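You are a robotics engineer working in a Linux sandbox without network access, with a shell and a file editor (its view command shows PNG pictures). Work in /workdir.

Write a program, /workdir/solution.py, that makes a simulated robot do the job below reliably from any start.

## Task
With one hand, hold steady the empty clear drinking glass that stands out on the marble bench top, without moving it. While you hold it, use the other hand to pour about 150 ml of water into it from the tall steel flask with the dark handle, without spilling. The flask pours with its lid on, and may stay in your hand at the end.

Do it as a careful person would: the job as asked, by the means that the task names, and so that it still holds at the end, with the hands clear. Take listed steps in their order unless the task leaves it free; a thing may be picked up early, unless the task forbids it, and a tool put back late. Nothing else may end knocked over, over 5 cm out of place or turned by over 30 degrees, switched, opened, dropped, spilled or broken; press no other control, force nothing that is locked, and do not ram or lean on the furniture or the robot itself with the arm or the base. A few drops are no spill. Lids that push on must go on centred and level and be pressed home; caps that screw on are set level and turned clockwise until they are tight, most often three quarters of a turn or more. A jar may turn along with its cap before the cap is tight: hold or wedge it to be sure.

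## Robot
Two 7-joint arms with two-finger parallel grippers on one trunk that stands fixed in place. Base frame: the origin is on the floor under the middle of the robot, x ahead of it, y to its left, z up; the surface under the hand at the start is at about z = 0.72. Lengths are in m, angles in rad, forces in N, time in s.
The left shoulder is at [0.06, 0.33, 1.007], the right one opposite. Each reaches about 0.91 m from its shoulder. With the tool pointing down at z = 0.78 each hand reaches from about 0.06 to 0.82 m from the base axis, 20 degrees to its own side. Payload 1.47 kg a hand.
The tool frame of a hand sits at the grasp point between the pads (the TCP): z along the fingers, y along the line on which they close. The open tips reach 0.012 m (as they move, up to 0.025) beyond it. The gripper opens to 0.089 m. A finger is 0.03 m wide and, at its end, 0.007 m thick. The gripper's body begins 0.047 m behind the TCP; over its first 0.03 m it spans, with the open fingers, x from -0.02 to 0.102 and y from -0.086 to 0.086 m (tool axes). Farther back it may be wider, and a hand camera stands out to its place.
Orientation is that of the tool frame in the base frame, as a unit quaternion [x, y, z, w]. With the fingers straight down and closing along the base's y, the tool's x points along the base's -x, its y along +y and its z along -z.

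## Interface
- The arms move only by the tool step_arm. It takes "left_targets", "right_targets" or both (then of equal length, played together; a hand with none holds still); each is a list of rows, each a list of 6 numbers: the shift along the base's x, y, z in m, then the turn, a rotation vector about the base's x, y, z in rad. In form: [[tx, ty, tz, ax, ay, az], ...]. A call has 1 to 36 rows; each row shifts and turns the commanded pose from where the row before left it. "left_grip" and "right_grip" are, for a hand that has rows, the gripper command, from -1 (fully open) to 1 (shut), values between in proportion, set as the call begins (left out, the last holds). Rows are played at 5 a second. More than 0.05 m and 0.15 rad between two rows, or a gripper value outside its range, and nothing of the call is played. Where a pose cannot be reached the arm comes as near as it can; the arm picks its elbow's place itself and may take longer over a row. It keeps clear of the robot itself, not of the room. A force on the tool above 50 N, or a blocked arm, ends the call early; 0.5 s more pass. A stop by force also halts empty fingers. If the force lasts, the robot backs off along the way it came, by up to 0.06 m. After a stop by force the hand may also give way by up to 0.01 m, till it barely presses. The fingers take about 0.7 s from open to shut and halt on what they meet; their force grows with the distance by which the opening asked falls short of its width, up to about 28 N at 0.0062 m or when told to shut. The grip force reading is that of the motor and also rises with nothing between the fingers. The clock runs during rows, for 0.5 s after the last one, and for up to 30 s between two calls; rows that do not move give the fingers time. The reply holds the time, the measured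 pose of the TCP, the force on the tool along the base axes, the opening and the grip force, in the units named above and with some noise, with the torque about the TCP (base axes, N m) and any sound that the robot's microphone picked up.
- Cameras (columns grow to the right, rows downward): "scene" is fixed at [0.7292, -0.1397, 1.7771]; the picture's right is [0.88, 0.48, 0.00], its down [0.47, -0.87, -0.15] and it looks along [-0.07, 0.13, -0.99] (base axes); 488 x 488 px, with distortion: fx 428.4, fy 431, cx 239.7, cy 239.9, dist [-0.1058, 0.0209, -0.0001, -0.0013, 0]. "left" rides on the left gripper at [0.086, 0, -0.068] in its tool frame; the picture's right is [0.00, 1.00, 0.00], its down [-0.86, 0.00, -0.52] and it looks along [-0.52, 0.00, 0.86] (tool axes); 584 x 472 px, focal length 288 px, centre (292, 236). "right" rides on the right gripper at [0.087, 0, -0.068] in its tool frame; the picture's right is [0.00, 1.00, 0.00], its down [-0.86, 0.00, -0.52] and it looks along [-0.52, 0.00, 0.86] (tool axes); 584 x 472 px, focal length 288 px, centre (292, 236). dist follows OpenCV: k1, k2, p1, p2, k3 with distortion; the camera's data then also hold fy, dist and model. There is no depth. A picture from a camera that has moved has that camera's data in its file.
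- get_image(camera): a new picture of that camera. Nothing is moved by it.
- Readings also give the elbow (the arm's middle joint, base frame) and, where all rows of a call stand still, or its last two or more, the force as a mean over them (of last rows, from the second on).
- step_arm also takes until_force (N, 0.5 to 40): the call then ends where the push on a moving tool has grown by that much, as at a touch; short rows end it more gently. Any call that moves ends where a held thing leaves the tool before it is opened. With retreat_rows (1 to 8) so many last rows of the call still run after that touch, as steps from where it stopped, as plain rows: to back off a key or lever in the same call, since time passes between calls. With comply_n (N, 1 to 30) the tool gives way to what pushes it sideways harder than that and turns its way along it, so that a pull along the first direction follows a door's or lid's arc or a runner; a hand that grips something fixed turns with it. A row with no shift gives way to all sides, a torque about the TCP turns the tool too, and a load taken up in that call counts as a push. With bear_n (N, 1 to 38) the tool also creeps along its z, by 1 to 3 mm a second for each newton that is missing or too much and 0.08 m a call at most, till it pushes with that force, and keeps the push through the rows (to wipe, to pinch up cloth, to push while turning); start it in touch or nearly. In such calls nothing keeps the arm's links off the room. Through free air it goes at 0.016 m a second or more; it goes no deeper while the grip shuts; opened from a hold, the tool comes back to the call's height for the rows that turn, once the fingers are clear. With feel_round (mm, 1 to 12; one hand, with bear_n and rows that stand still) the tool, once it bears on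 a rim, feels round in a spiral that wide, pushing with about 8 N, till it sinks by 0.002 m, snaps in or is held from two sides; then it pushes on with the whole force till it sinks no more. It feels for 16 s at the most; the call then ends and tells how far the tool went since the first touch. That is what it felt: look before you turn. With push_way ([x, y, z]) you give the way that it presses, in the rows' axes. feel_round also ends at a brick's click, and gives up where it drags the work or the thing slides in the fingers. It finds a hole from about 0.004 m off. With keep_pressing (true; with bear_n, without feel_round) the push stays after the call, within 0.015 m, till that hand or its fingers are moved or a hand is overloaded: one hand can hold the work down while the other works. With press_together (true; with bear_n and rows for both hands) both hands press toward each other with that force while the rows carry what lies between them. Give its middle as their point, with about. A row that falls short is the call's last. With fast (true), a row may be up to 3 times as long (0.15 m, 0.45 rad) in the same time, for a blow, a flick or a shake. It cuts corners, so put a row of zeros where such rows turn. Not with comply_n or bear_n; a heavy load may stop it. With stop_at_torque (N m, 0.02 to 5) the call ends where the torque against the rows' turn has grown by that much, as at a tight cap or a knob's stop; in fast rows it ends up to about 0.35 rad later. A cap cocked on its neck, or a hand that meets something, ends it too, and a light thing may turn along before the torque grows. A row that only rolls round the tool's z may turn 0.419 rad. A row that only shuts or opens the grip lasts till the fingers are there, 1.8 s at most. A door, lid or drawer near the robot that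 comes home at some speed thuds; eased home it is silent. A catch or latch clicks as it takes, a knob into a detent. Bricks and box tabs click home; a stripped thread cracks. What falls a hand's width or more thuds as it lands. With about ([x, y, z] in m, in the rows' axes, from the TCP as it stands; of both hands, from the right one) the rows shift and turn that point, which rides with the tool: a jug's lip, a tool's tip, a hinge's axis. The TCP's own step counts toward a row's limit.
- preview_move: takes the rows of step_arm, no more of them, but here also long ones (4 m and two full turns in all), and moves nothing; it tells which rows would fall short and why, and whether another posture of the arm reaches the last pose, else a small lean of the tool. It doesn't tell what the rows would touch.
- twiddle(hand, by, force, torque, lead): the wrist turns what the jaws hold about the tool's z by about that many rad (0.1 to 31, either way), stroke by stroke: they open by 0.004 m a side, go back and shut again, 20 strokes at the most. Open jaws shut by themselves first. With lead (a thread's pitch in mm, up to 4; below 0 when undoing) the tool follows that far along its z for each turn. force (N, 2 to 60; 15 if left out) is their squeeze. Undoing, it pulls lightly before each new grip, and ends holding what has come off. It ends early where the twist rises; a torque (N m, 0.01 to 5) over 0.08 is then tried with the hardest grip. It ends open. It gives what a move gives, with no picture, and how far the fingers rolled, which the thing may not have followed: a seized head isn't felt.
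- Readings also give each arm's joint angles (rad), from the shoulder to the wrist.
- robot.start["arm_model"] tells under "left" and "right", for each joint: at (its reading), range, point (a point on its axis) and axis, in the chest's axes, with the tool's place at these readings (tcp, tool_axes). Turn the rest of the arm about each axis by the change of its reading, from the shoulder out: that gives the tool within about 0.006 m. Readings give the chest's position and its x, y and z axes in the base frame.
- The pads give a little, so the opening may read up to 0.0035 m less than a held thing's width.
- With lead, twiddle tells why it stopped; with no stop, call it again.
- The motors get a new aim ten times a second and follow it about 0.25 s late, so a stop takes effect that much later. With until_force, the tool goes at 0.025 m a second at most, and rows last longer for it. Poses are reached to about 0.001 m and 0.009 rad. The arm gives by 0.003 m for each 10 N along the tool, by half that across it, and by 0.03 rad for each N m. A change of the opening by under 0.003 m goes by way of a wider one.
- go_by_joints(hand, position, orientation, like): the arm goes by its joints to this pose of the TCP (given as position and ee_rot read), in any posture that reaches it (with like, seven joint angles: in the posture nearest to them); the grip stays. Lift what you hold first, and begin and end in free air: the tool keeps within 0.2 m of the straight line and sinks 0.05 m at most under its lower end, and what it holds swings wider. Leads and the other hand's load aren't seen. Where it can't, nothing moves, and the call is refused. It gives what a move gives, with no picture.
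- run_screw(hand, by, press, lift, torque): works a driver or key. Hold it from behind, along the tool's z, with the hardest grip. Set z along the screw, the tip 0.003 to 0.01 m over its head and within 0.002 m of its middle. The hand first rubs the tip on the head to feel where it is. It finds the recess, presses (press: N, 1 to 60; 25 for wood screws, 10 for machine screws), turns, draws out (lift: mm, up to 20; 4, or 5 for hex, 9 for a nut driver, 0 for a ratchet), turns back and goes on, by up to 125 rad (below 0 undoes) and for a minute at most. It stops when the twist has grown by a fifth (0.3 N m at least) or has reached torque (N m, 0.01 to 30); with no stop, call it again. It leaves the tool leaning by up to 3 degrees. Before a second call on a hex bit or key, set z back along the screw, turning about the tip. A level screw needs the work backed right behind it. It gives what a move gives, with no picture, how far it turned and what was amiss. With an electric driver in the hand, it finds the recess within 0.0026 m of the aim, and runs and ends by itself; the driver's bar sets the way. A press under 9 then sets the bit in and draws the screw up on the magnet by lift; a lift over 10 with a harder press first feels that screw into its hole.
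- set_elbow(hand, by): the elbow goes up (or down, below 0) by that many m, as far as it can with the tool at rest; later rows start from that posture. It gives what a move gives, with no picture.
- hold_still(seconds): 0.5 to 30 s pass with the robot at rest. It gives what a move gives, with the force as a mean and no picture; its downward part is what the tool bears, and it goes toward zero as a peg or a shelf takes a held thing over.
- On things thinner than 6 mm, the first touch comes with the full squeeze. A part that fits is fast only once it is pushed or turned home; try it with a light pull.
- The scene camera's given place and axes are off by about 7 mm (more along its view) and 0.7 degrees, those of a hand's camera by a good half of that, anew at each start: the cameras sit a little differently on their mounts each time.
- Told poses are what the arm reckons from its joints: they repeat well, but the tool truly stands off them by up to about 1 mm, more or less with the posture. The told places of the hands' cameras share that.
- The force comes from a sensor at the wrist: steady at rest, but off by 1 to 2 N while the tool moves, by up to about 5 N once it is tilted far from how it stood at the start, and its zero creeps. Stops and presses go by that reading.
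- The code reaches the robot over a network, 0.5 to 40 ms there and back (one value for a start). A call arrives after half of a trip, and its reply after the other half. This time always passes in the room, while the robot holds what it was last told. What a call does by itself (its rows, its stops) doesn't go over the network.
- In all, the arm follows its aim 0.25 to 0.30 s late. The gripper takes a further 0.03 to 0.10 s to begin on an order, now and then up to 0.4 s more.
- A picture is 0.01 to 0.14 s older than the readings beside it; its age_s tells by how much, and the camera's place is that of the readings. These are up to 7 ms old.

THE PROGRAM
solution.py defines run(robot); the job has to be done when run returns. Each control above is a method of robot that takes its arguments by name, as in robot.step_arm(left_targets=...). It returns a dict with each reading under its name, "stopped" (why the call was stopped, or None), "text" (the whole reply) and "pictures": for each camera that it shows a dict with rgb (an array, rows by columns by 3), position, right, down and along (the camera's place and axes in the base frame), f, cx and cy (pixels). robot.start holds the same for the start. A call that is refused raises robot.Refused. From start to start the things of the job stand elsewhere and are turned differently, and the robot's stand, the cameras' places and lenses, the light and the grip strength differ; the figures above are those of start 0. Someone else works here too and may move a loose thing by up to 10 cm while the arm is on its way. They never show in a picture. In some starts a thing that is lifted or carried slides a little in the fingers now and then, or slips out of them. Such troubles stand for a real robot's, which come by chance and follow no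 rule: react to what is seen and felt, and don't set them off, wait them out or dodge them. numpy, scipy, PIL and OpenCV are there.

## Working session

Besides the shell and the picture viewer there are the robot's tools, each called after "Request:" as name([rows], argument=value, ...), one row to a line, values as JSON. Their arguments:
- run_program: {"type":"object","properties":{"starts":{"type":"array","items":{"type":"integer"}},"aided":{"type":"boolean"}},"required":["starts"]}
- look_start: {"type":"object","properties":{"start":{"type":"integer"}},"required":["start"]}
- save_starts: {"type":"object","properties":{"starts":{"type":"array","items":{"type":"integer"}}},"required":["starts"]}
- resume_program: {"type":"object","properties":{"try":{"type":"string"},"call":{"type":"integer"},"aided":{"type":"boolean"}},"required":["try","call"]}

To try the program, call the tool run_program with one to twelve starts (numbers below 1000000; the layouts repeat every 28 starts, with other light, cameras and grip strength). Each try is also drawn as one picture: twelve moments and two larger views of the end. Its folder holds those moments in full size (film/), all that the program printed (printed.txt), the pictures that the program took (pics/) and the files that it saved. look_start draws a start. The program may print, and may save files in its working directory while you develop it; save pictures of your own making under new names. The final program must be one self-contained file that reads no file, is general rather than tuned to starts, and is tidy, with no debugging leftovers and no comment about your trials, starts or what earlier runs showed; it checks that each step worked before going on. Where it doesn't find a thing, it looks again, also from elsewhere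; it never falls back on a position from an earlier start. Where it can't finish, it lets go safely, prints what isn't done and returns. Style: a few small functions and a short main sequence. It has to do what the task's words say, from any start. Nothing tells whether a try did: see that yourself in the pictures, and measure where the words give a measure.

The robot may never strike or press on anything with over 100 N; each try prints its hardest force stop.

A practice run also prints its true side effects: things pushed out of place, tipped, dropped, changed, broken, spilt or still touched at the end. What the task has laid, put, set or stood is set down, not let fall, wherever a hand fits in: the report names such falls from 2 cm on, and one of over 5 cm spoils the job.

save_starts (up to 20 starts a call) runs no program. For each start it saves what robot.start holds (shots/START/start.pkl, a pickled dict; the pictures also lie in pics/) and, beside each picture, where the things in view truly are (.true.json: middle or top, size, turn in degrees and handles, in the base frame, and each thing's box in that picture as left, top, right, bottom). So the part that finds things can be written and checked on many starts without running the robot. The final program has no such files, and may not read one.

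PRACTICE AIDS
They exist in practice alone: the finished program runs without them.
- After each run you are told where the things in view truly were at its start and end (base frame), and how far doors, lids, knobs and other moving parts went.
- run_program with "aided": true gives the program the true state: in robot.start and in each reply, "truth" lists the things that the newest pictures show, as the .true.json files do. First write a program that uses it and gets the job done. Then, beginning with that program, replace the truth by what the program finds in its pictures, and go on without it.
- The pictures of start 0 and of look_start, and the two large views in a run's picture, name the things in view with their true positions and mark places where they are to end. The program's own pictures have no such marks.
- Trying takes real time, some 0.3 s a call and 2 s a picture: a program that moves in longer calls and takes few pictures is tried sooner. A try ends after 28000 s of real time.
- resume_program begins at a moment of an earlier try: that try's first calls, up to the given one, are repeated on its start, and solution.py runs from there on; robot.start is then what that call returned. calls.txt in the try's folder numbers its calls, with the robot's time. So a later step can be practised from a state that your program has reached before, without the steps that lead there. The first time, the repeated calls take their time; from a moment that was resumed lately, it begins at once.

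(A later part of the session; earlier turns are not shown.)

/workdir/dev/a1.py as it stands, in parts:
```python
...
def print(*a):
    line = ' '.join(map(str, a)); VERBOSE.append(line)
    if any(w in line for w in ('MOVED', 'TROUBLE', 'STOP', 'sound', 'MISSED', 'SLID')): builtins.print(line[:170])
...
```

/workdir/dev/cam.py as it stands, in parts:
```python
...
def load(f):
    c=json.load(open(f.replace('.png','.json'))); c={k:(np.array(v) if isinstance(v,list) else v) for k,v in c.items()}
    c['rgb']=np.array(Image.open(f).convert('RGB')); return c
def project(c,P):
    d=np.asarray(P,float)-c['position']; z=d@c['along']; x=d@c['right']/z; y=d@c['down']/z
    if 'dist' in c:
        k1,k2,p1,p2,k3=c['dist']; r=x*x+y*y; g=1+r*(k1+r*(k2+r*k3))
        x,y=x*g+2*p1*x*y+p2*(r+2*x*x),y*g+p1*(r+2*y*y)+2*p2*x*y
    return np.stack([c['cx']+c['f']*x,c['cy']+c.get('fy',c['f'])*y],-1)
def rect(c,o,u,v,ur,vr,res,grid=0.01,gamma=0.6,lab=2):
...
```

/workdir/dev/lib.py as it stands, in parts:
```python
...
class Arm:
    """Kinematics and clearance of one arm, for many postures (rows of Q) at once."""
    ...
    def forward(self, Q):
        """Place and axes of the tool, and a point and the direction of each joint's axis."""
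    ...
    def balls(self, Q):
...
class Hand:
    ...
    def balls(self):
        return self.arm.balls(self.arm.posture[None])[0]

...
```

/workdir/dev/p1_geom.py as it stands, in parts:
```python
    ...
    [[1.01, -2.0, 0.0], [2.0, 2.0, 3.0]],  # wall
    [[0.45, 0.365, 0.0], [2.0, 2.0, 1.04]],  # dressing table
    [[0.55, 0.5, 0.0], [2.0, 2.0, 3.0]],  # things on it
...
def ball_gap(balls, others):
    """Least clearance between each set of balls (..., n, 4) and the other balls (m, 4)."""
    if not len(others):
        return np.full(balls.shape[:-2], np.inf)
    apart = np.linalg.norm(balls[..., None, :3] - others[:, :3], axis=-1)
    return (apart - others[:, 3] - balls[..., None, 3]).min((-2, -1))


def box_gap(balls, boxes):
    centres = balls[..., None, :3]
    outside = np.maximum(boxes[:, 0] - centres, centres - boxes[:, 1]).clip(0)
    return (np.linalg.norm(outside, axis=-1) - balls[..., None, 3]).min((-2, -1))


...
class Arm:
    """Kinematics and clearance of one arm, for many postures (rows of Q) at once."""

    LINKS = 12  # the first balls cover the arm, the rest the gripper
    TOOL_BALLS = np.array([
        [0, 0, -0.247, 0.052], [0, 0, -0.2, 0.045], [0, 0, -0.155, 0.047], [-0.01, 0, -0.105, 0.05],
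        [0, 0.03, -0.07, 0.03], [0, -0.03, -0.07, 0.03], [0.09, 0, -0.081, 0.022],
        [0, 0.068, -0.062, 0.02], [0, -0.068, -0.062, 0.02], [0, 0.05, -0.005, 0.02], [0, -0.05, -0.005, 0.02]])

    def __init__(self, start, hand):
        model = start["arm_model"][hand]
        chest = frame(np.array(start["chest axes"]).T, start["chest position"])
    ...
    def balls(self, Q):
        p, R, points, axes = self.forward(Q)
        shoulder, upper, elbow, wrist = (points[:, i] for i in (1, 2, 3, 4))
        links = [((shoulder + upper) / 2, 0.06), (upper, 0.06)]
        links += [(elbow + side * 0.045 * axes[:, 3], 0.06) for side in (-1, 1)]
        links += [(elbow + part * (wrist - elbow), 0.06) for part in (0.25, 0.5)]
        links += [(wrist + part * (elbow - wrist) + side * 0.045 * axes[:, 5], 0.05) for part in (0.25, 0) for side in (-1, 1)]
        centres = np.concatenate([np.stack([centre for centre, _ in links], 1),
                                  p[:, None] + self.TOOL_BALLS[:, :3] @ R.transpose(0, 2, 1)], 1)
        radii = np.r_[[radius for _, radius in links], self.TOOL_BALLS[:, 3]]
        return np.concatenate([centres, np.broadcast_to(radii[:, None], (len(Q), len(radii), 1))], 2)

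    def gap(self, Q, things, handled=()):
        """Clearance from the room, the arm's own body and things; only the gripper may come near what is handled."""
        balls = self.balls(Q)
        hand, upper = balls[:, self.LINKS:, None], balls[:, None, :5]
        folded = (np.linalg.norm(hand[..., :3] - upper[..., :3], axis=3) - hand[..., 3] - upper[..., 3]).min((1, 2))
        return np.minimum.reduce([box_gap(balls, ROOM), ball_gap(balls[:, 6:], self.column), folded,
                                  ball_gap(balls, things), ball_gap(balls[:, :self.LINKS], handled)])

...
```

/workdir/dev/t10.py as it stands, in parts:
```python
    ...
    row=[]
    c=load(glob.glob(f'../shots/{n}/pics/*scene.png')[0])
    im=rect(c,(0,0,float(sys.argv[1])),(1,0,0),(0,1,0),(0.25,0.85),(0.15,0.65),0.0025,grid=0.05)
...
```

View /tmp/m.png

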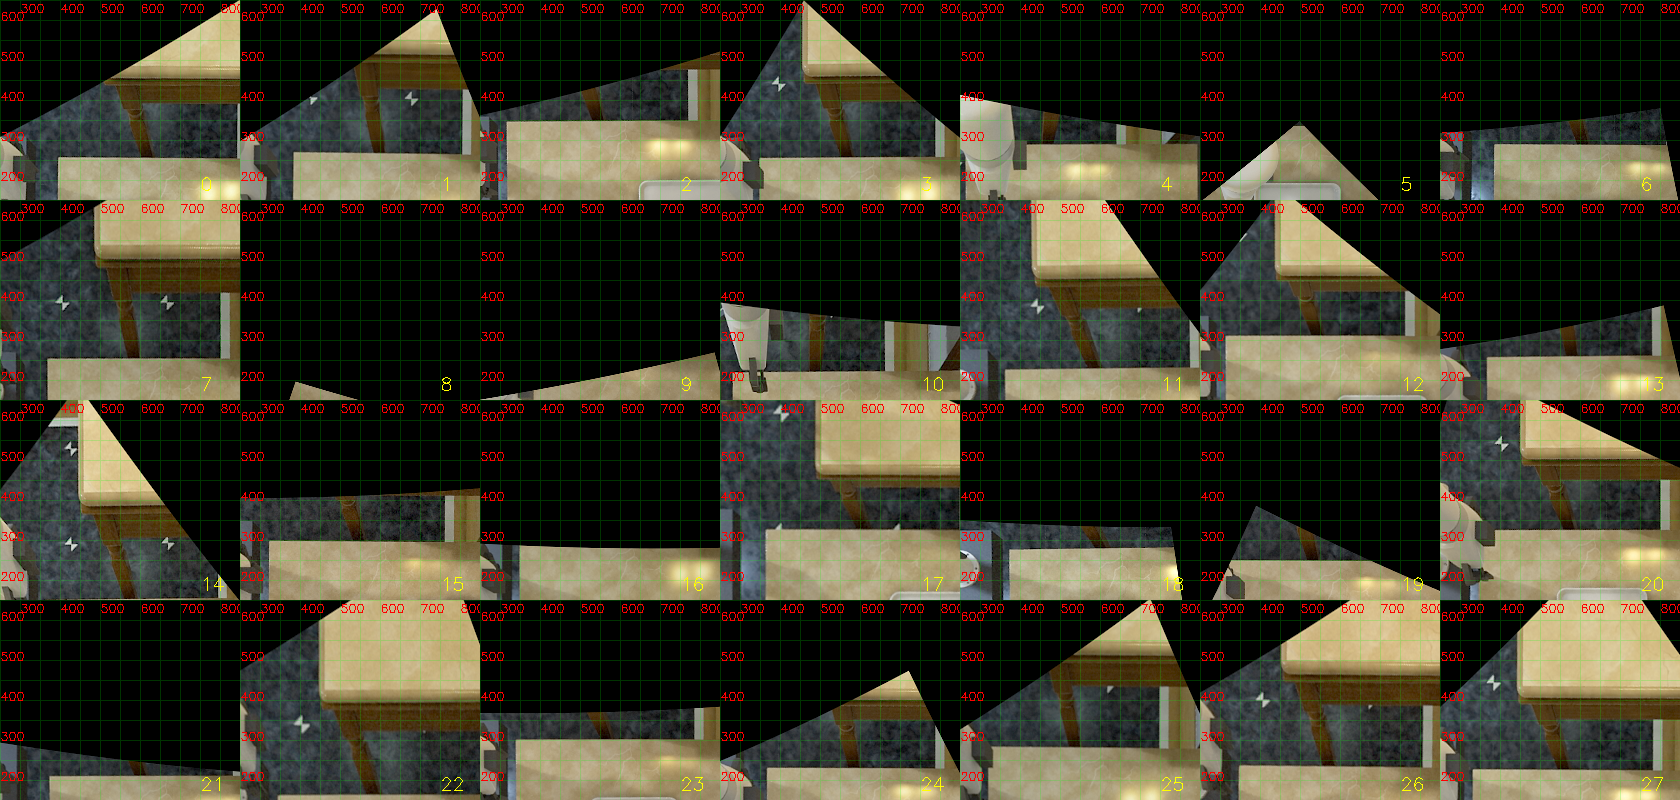

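```bash
cd /workdir/dev; cat > t11.py <<'E'
import pickle,sys,glob
from lib import *
import cam
from PIL import Image
np.set_printoptions(precision=3, suppress=True, linewidth=200)
ims=[]
for d,i in (('013_start39','glass entry'),('013_start42','glass entry'),('013_start48','glass entry'),('013_start45','glass entry'),('013_start47','glass entry'),('013_start43','glass entry')):
    L=pickle.load(open(f'../runs/{d}/log.pkl','rb'))
    n=int(d.split('start')[1])
    st=pickle.load(open(f'../shots/{n if n<40 else n%28}/start.pkl','rb'))
    e=[e for e in L if e['tag']==i][0]
    c={k:(np.array(v) if isinstance(v,list) else v) for k,v in e['picture'].items()}
    im=np.ascontiguousarray(c['rgb']).copy()
    for h in('left','right'):
        arm=Arm(st,h); q=np.array(e['readings'][h+'_joint angles'])
        p,R,pts,ax=arm.forward(q[None]); pts,ax=pts[0],ax[0]
        if d.endswith('39') and h=='left':
            v=pts[3]-pts[4]; print('along',v@ax[4],'perp',np.linalg.norm(v-(v@ax[4])*ax[4]), pts)
        for b in arm.balls(q[None])[0][:arm.LINKS]:
            uv=cam.project(c,b[:3]); z=(b[:3]-c['position'])@c['along']
            cv2.circle(im,tuple(uv.astype(int)),int(c['f']*b[3]/z),(255,0,0),1)
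        s=np.sign((pts[3]-pts[4])@ax[4])
        for t in (0.3425,0.26,0.17):
            b=pts[4]+s*t*ax[4];uv=cam.project(c,b); z=(b-c['position'])@c['along']
            cv2.circle(im,tuple(uv.astype(int)),int(c['f']*0.045/z),(0,255,0),1)
    ims.append(cv2.resize(im,(540,540)))
Image.fromarray(np.vstack([np.hstack(ims[:3]),np.hstack(ims[3:])])).save('/tmp/m.png')
E
python3 t11.py
```

```text
along 0.34245064348856713 perp 0.07756298058343764 [[0.06  0.33  1.007]
 [0.06  0.33  1.007]
 [0.025 0.42  1.283]
 [0.072 0.4   1.296]
 [0.36  0.228 1.194]
 [0.36  0.228 1.194]
 [0.482 0.216 1.204]]
```

View /tmp/m.png

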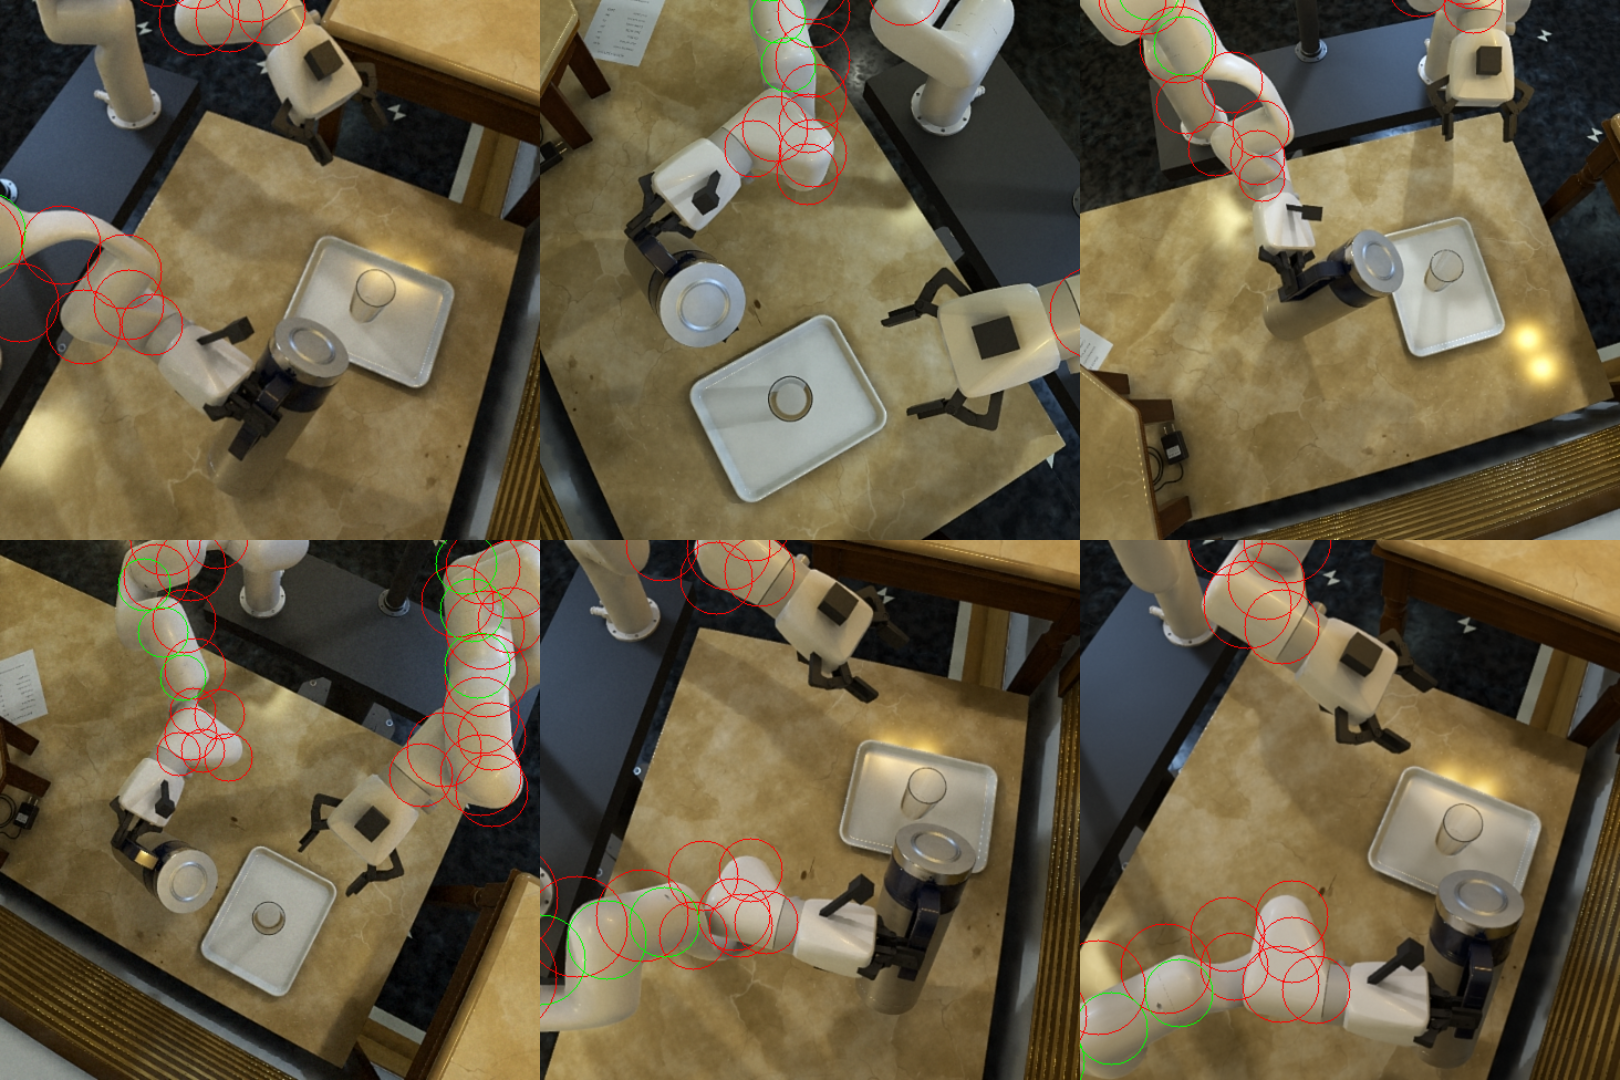

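```bash
cd /workdir/dev; cat > t11.py <<'E'
import pickle,sys,glob
from lib import *
import cam
from PIL import Image
np.set_printoptions(precision=3, suppress=True, linewidth=200)
ims=[]
for d,i in (('013_start39','glass entry'),('013_start42','glass entry'),('013_start48','glass entry'),('013_start45','glass entry'),('013_start45','flask entry'),('013_start48','flask entry')):
    L=pickle.load(open(f'../runs/{d}/log.pkl','rb'))
    n=int(d.split('start')[1])
    st=pickle.load(open(f'../shots/{n if n<40 else n%28}/start.pkl','rb'))
    e=[e for e in L if e['tag']==i][0]
    c={k:(np.array(v) if isinstance(v,list) else v) for k,v in e['picture'].items()}
    im=np.ascontiguousarray(c['rgb']).copy()
    for h in('left','right'):
        arm=Arm(st,h); q=np.array(e['readings'][h+'_joint angles'])
        p,R,pts,ax=arm.forward(q[None]); pts,ax=pts[0],ax[0]
        def draw(b,r,col):
            uv=cam.project(c,b); z=(b-c['position'])@c['along']
            cv2.circle(im,tuple(uv.astype(int)),int(c['f']*r/z),col,1)
        print(h,np.sign((pts[3]-pts[4])@ax[4]),end=' ')
        for b in arm.balls(q[None])[0][arm.LINKS:]: draw(b[:3],b[3],(255,0,0))
        for t in (0.3,0.24,0.18): draw(pts[4]+t*ax[4],0.048,(0,255,0))
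        draw(pts[4]+0.1*ax[4]+0.06*ax[5],0.04,(0,255,255)); draw(pts[4]+0.05*ax[5],0.048,(0,255,255))
        draw(pts[4]-0.02*ax[5],0.048,(255,255,0))
        draw(pts[3]+0.045*ax[3],0.055,(0,255,255));draw(pts[3]-0.045*ax[3],0.055,(255,255,0))
    ims.append(cv2.resize(im,(540,540)))
Image.fromarray(np.vstack([np.hstack(ims[:3]),np.hstack(ims[3:])])).save('/tmp/m.png')
E
python3 t11.py
```

```text
left 1.0 right -1.0 left 1.0 right -1.0 left 1.0 right -1.0 left 1.0 right -1.0 left 1.0 right -1.0 left 1.0 right -1.0 
```

View /tmp/m.png

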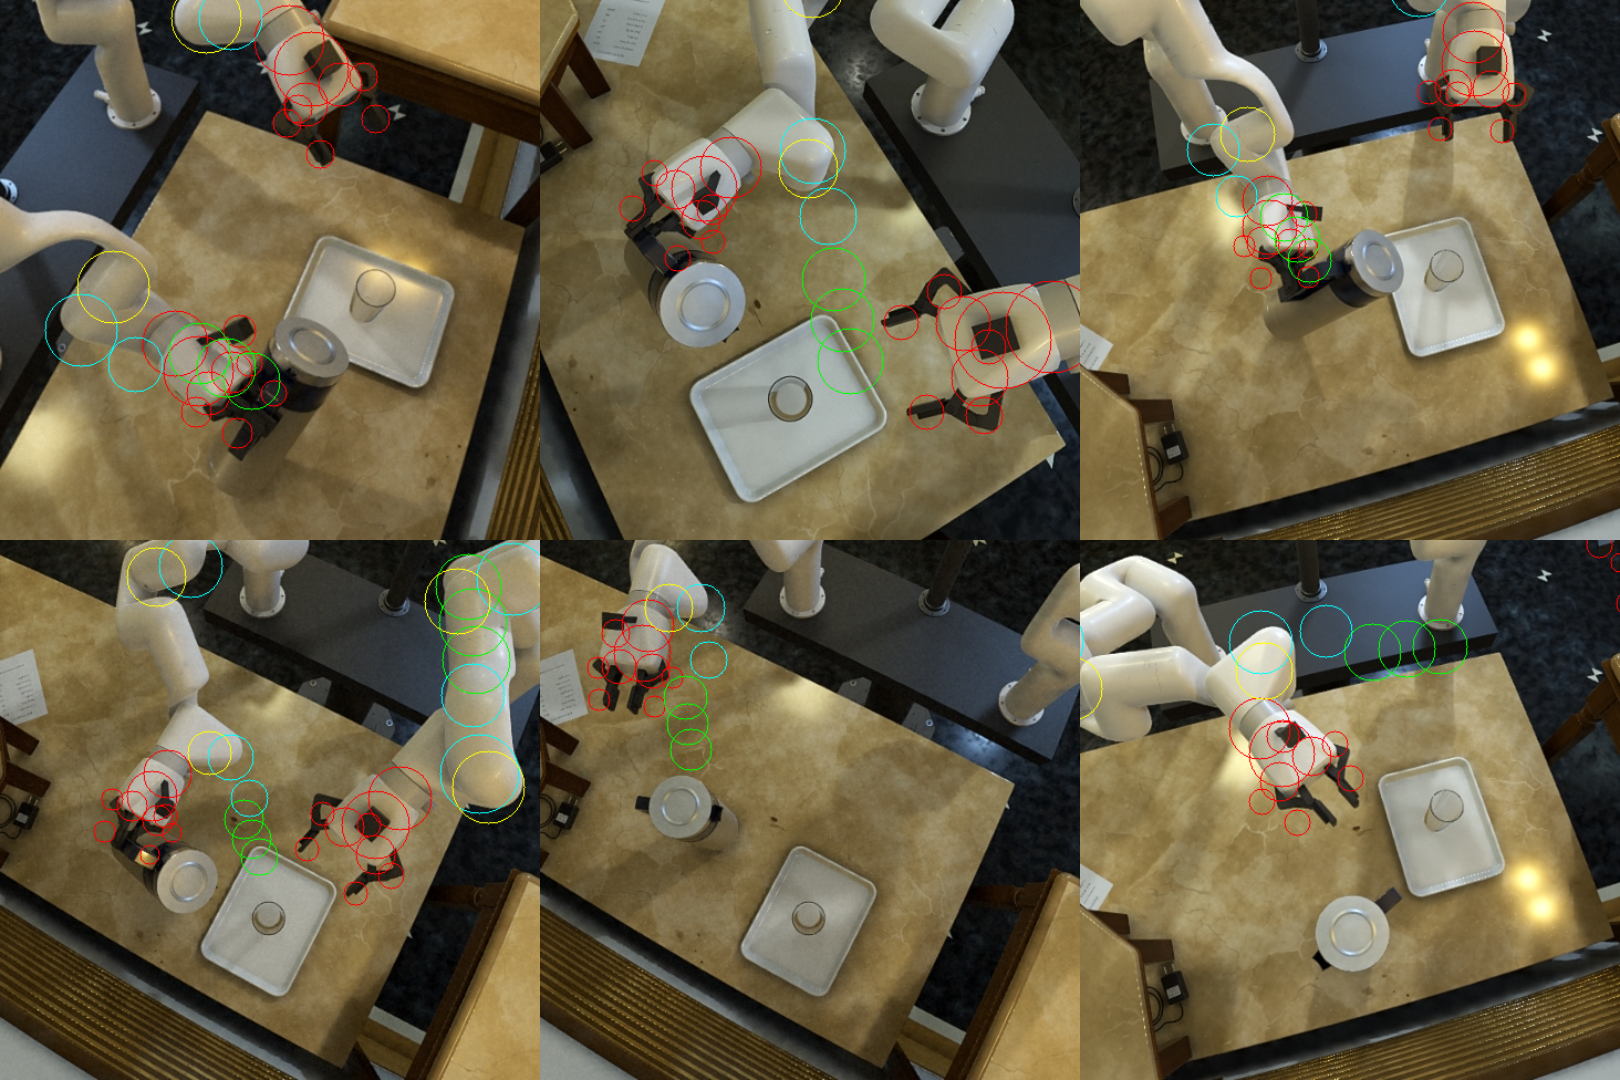

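```bash
cd /workdir/dev; python3 - <<'E'
s=open('p1_geom.py').read()
old=s[s.index("        shoulder, upper, elbow, wrist = "):s.index("        centres = np.concatenate([np.stack")]
new='''        shoulder, upper, elbow, wrist = (points[:, i] for i in (1, 2, 3, 4))
        forearm = axes[:, 4] * ((elbow - wrist) * axes[:, 4]).sum(1, keepdims=True)
        links = [((shoulder + upper) / 2, 0.06), (upper, 0.06)]
        links += [(elbow + side * 0.045 * axes[:, 3], 0.058) for side in (-1, 1)]
        links += [(wrist + part * forearm, radius) for part, radius in ((0.88, 0.052), (0.7, 0.052), (0.52, 0.048))]
        links += [(wrist + part * forearm + side * 0.055 * axes[:, 5], radius)
                  for part, radius in ((0.28, 0.04), (0, 0.047)) for side in (-1, 1)]
'''
s=s.replace(old,new).replace("LINKS = 12","LINKS = 13").replace("ball_gap(balls[:, 6:], self.column)","ball_gap(balls[:, 7:], self.column)")
s=s.replace("[[0.45, 0.365, 0.0], [2.0, 2.0, 1.04]]","[[0.425, 0.38, 0.0], [2.0, 2.0, 1.02]]")
open('p1_geom.py','w').write(s)
E
cat p1_geom.py p2_plan.py p3_hand.py > lib.py
cat > t12.py <<'E'
import pickle
from lib import *
np.set_printoptions(precision=3, suppress=True, linewidth=200)
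for n,q,c in ((39,[2.649,-1.119,-2.105,2.131,0.154,-0.812,2.093],(0.43,0.45)),(14,[-0.222, 1.265, 1.241, 1.262, 0.225, 0.864, -1.616],(0.445,0.39))):
    arm=Arm(pickle.load(open(f'../shots/{n}/start.pkl','rb')),'left')
    B=arm.balls(np.array([q]))[0]
    cam=pickle.load(open(f'../shots/{n}/start.pkl','rb'))['pictures']['scene']['position']
    for z in (0.96,0.98,1.0,1.02,1.04,1.06):
        cc=np.array(cam[:2])+(np.array(c)-cam[:2])*(cam[2]-z)/(cam[2]-1.0)
        box=np.array([[[*cc,0],[2,2,z]]])
        print(n,z,cc,np.array([box_gap(b[None,None],box)[0] for b in B[:9]]))
E
python3 t12.py; cat t4.py; cat t2.py
```

```text
39 0.96 [0.417 0.491] [0.223 0.158 0.174 0.094 0.118 0.127 0.158 0.26  0.188]
39 0.98 [0.423 0.471] [0.215 0.144 0.153 0.079 0.09  0.099 0.134 0.237 0.167]
39 1.0 [0.43 0.45] [0.21  0.133 0.134 0.069 0.064 0.072 0.11  0.215 0.147]
39 1.02 [0.437 0.429] [0.208 0.124 0.117 0.064 0.039 0.047 0.09  0.194 0.127]
39 1.04 [0.443 0.409] [0.209 0.118 0.105 0.063 0.018 0.025 0.071 0.174 0.107]
39 1.06 [0.45  0.388] [0.214 0.114 0.097 0.065 0.005 0.009 0.053 0.154 0.089]
14 0.96 [0.43  0.429] [0.2   0.111 0.152 0.068 0.11  0.13  0.165 0.26  0.194]
14 0.98 [0.437 0.41 ] [0.196 0.097 0.131 0.052 0.083 0.102 0.138 0.233 0.172]
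14 1.0 [0.445 0.39 ] [0.195 0.087 0.114 0.041 0.057 0.074 0.111 0.206 0.151]
14 1.02 [0.453 0.37 ] [0.198 0.082 0.099 0.039 0.033 0.046 0.084 0.18  0.131]
14 1.04 [0.46  0.351] [0.204 0.079 0.089 0.044 0.014 0.018 0.059 0.154 0.112]
14 1.06 [0.468 0.331] [ 0.212  0.08   0.084  0.052  0.001 -0.009  0.035  0.129  0.092]
from t2 import *
def trial(st,F,G,tray,name):
    arms={h:Arm(st,h) for h in('left','right')}
    gb=placed_balls(G,GLASS_BALLS)
    pb={h:arms[h].balls(PARKED[h][None])[0] for h in arms}
    things={'left':np.vstack([gb,pb['right']]),'right':np.vstack([gb,pb['left']])}
    for h in arms: arms[h].posture=PARKED[h]
    t=time.time(); S=plan_stations(arms['left'],G)
    print(name,fs(F),G[:2,3],end=' ')
    def rt(h,b,th):
        t0=time.time(); r=arms[h].route(b,th+(0,0,0,0.05))
        if r is None: return 'NOROUTE'
        n=0;L=len(r);z=arms[h].forward(r)[0][:,2].min()
        while len(r)>1: r=r[arms[h].plain_stretch(r):]; n+=1
        return f'{L}/{n}/z{z:.2f}'
    for k in range(3):
        fb=placed_balls(F,FLASK_BALLS)
        f=plan_fetch(arms['right'],F,G,S,things['right'])
        print('fetch',f and f'{f.ease:.2f} {f.station.way/DEG:.0f}',end=' ')
        p=None if f and f.ease>=0.3 else plan_shift(arms,F,G,S,things,tray)
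        if p and (not f or p.ease>f.ease+0.25):
            print(f'| turn {p.ease-0.15:.2f} {p.hand} {p.sweep/DEG:.0f} {fs(p.target)}',rt(p.hand,p.posture,np.vstack([gb,fb])),end=' '); F=p.target
        elif f: print(rt('right',f.posture,np.vstack([gb,fb])),rt('left',f.station.posture,gb),end=' '); break
        else: print('FAIL',end=' '); break
    print(f'{time.time()-t:.1f}s',flush=True)
if __name__=='__main__':
  for s in range(int(sys.argv[1]),28,2):
    st,F,G=layout(s); trial(st,F,G,G[:2,3]+(0.011,0.007),s)
from lib import *
import pickle,json,time,sys
np.set_printoptions(precision=2,suppress=True,linewidth=220)
def layout(s):
    st=pickle.load(open(f'../shots/{s}/start.pkl','rb'))
    T={t['name']:t for t in json.load(open(f'../shots/{s}/pics/000_scene.true.json'))['things']}
    y=T['steel flask']['yaw']*DEG
    return st,standing(*(np.array(T['steel flask']['centre'])-0.016*heading(y))[:2],y),standing(*T['drinking glass']['centre'][:2],0,0.724)
def fs(F): return f'({F[0,3]:.2f},{F[1,3]:.2f},{yaw_of(F)/DEG:.0f})'
if __name__=='__main__':
  for s in range(28):
    st,F,G=layout(s); arms={h:Arm(st,h) for h in('left','right')}
    gb=placed_balls(G,GLASS_BALLS)
    t=time.time(); S=plan_stations(arms,G); t1=time.time()
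    f=best_of(plan_fetches(arms['right'],S,F,G,gb)); t2=time.time()
    print(s,fs(F),G[:2,3], 'fetch',f and f'{f.ease:.2f} {f.station.way/DEG:.0f}',f'{t2-t1:.1f}s',end=' ')
    if not f or f.ease<0.4:
        P=list(plan_pickups(arms,F,{'left':gb,'right':gb}))
        print('pick',[(h[0],int(np.sign(g[1,2])),int(g[2,2]<-0.1),round(float(e[0]),1)) for h,g,Q,e in P],end=' ')
        t=time.time(); best=None;n=0
        for target in free_places(F,G[:2,3]+(0.011,0.007)):
            n+=1
            l=[(e,h,sw) for h,g,Q,ee in P for e,q,sw in plan_landings(arms[h],Q,ee,lifting(F)[-1],g,target,gb)]
            if not l: continue
            f=best_of(plan_fetches(arms['right'],S[:4],target,G,gb))
            if not f: continue
            e=min(max(l)[0],f.ease)
            if best is None or e>best[0]: best=(e,max(l),fs(target))
            if e>0.6: break
        print(n,best and f'{best[0]:.2f} {best[1][1]} {best[1][2]/DEG:.0f} {best[2]}',f'{time.time()-t:.1f}s',end='')
    print(flush=True)
```

```bash
cd /workdir/dev; cat > t13.py <<'E'
from cam import *
import sys,glob
ims=[];ims2=[]
for n in (3,7,11,12,14,17,20,22,26,27):
    c=load(glob.glob(f'../shots/{n}/pics/*scene.png')[0])
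    im=rect(c,(0,0,1.06),(1,0,0),(0,1,0),(0.40,0.56),(0.3,0.52),0.001,grid=0.02,lab=2)
    cv2.putText(im,str(n),(120,210),0,0.6,(255,255,0)); ims.append(im)
    ims2.append(rect(c,(0,0,0.72),(1,0,0),(0,1,0),(0.16,0.32),(0.22,0.48),0.001,grid=0.02,lab=2))
    print(n,c['position'])
Image.fromarray(np.vstack([np.hstack(ims),np.hstack(ims2)])).save('/tmp/m.png')
E
python3 t13.py
```

```text
3 [ 0.6702 -0.1552  1.7714]
7 [ 0.6849 -0.284   1.7784]
11 [ 0.768  -0.2107  1.7267]
12 [0.6415 0.0151 1.8329]
14 [ 0.7104 -0.2871  1.6939]
17 [0.7392 0.0194 1.9631]
20 [ 0.699  -0.0118  1.7875]
22 [ 0.8112 -0.5089  2.0576]
26 [ 0.706  -0.2469  1.7918]
27 [ 0.6739 -0.1197  1.7828]Traceback (most recent call last):
  File "/workdir/dev/t13.py", line 10, in <module>
    Image.fromarray(np.vstack([np.hstack(ims),np.hstack(ims2)])).save('/tmp/m.png')
                    ~~~~~~~~~^^^^^^^^^^^^^^^^^^^^^^^^^^^^^^^^^^
    return _nx.concatenate(arrs, 0, dtype=dtype, casting=casting)
           ~~~~~~~~~~~~~~~^^^^^^^^^^^^^^^^^^^^^^^^^^^^^^^^^^^^^^^
ValueError: all the input array dimensions except for the concatenation axis must match exactly, but along dimension 1, the array at index 0 has size 1610 and the array at index 1 has size 1600
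```

View /tmp/m.png

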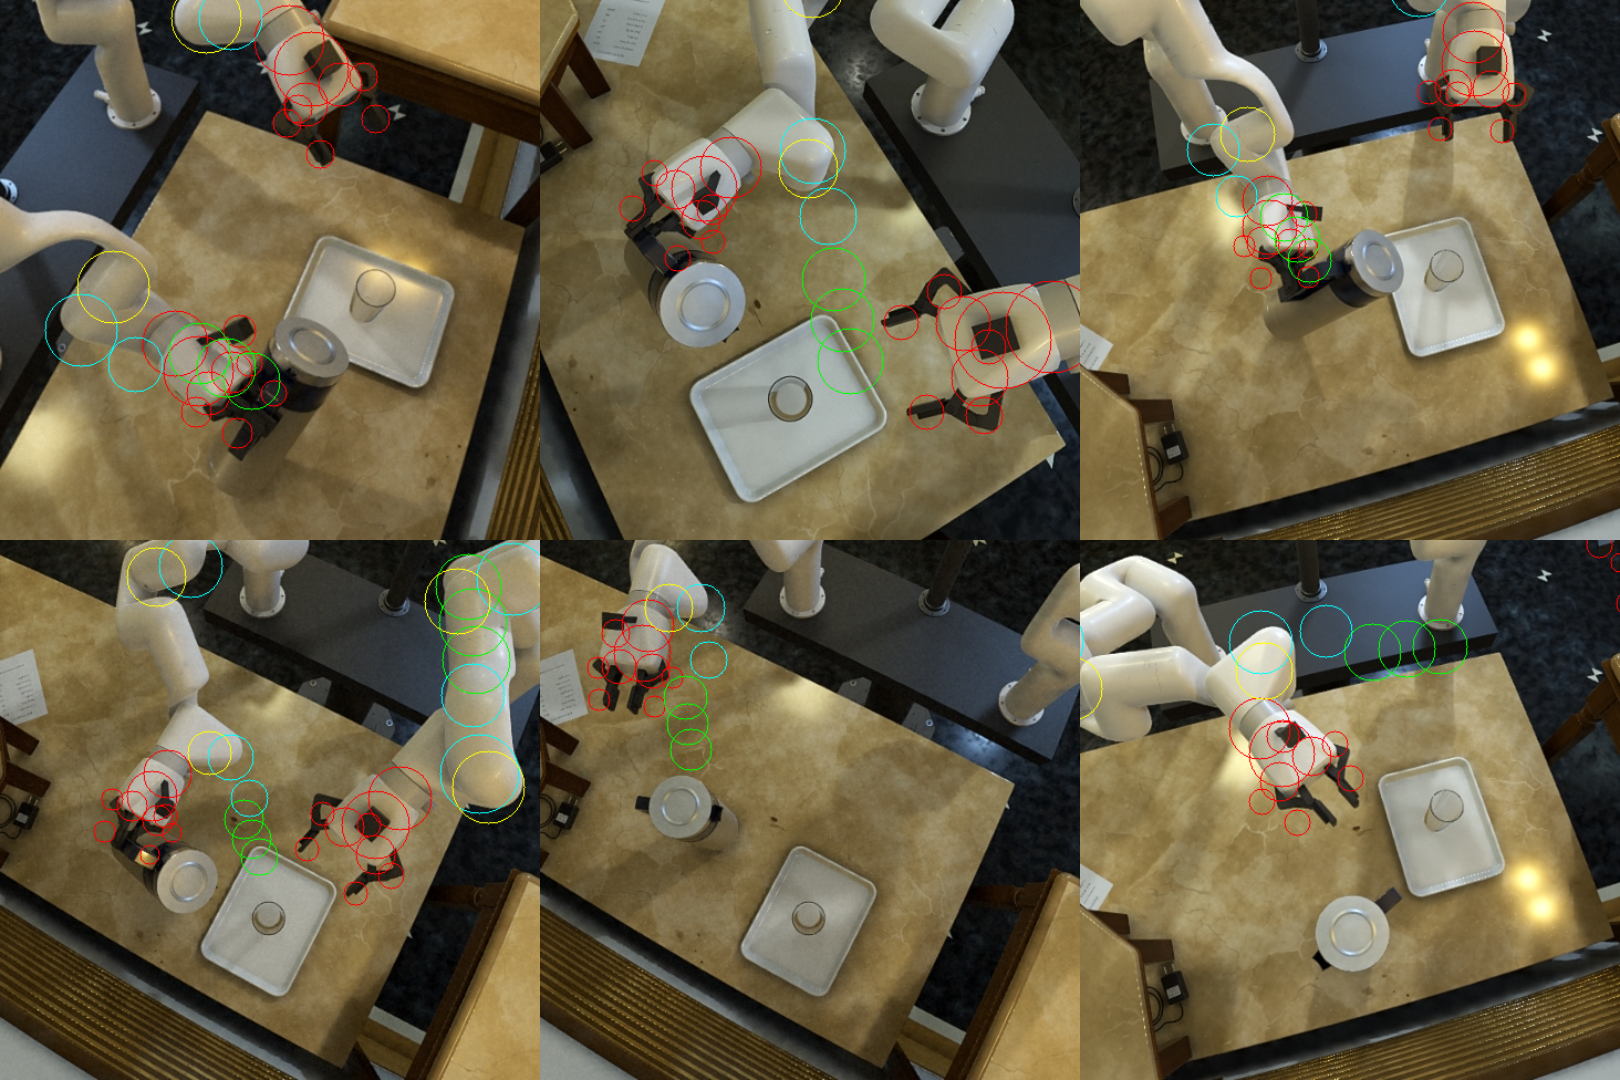

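```bash
cd /workdir/dev; sed -i 's/ims.append(im)/ims.append(im[:,:160])/' t13.py; python3 t13.py >/dev/null
```

```text
(no output)
```

View /tmp/m.png

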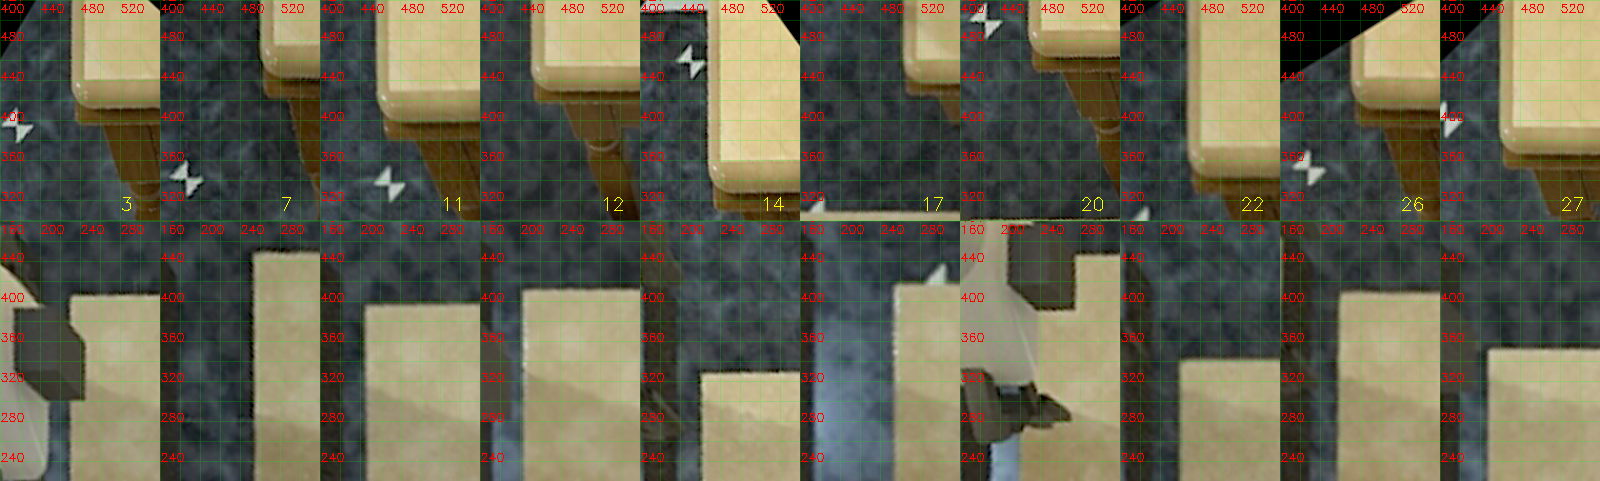

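```bash
cd /workdir/dev; cat > t12.py <<'E'
import pickle
from lib import *
import cam
from PIL import Image
np.set_printoptions(precision=3, suppress=True, linewidth=200)
for n,q,c in ((39,[2.649,-1.119,-2.105,2.131,0.154,-0.812,2.093],(0.447,0.436)),(14,[-0.222, 1.265, 1.241, 1.262, 0.225, 0.864, -1.616],(0.46,0.369))):
    arm=Arm(pickle.load(open(f'../shots/{n}/start.pkl','rb')),'left')
    p,R,pts,ax=arm.forward(np.array([q])); pts,ax=pts[0],ax[0]
    fore=ax[4]*((pts[3]-pts[4])@ax[4])
    box=np.array([[[*c,0],[2,2,1.04]]])
    for part in (1,0.88,0.7,0.52):
        print(n,part,np.array([box_gap(np.r_[pts[4]+part*fore+s*ax[3],0][None,None],box)[0] for s in (-0.045,-0.02,0,0.02,0.045)]))
ims=[]
for d,i,h in (('013_start45','glass entry','right'),('013_start45','glass entry','left'),('013_start42','flask entry','left'),('013_start48','flask entry','right'),('013_start47','glass entry','right'),('013_start47','flask entry','left')):
    L=pickle.load(open(f'../runs/{d}/log.pkl','rb'))
    n=int(d.split('start')[1])
    st=pickle.load(open(f'../shots/{n if n<40 else n%28}/start.pkl','rb'))
    e=[e for e in L if e['tag']==i][0]
    c={k:(np.array(v) if isinstance(v,list) else v) for k,v in e['picture'].items()}
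    im=cv2.resize(c['rgb'],None,fx=2,fy=2)
    for h in ('left','right'):
        arm=Arm(st,h); q=np.array(e['readings'][h+'_joint angles'])
        p,R,pts,ax=arm.forward(q[None]); pts,ax=pts[0],ax[0]
        fore=ax[4]*((pts[3]-pts[4])@ax[4])
        def draw(b,r,col):
            uv=cam.project(c,b)*2; z=(b-c['position'])@c['along']
            cv2.circle(im,tuple(uv.astype(int)),int(2*c['f']*r/z),col,1)
        draw(pts[3]-0.05*ax[3],0.055,(255,255,0)); draw(pts[4]+0.88*fore-0.04*ax[3],0.05,(255,255,0));draw(pts[4]+0.7*fore-0.015*ax[3],0.05,(255,255,0));draw(pts[4]+0.52*fore,0.048,(255,255,0))
        draw(pts[4]+0.28*fore-0.06*ax[5],0.04,(0,255,0));draw(pts[4]-0.05*ax[5],0.047,(0,255,0));draw(pts[4]+0.03*ax[5],0.047,(0,255,255))
    ims.append(cv2.resize(im,(540,540),interpolation=cv2.INTER_AREA))
Image.fromarray(np.vstack([np.hstack(ims[:3]),np.hstack(ims[3:])])).save('/tmp/m.png')
E
python3 t12.py
```

```text
39 1 [0.133 0.111 0.094 0.079 0.062]
39 0.88 [0.126 0.102 0.084 0.066 0.047]
39 0.7 [0.139 0.118 0.103 0.089 0.074]
39 0.52 [0.175 0.159 0.146 0.133 0.118]
14 1 [0.124 0.102 0.085 0.068 0.049]
14 0.88 [0.113 0.089 0.069 0.049 0.026]
14 0.7 [0.124 0.102 0.085 0.069 0.053]
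14 0.52 [0.156 0.137 0.124 0.113 0.102]
```

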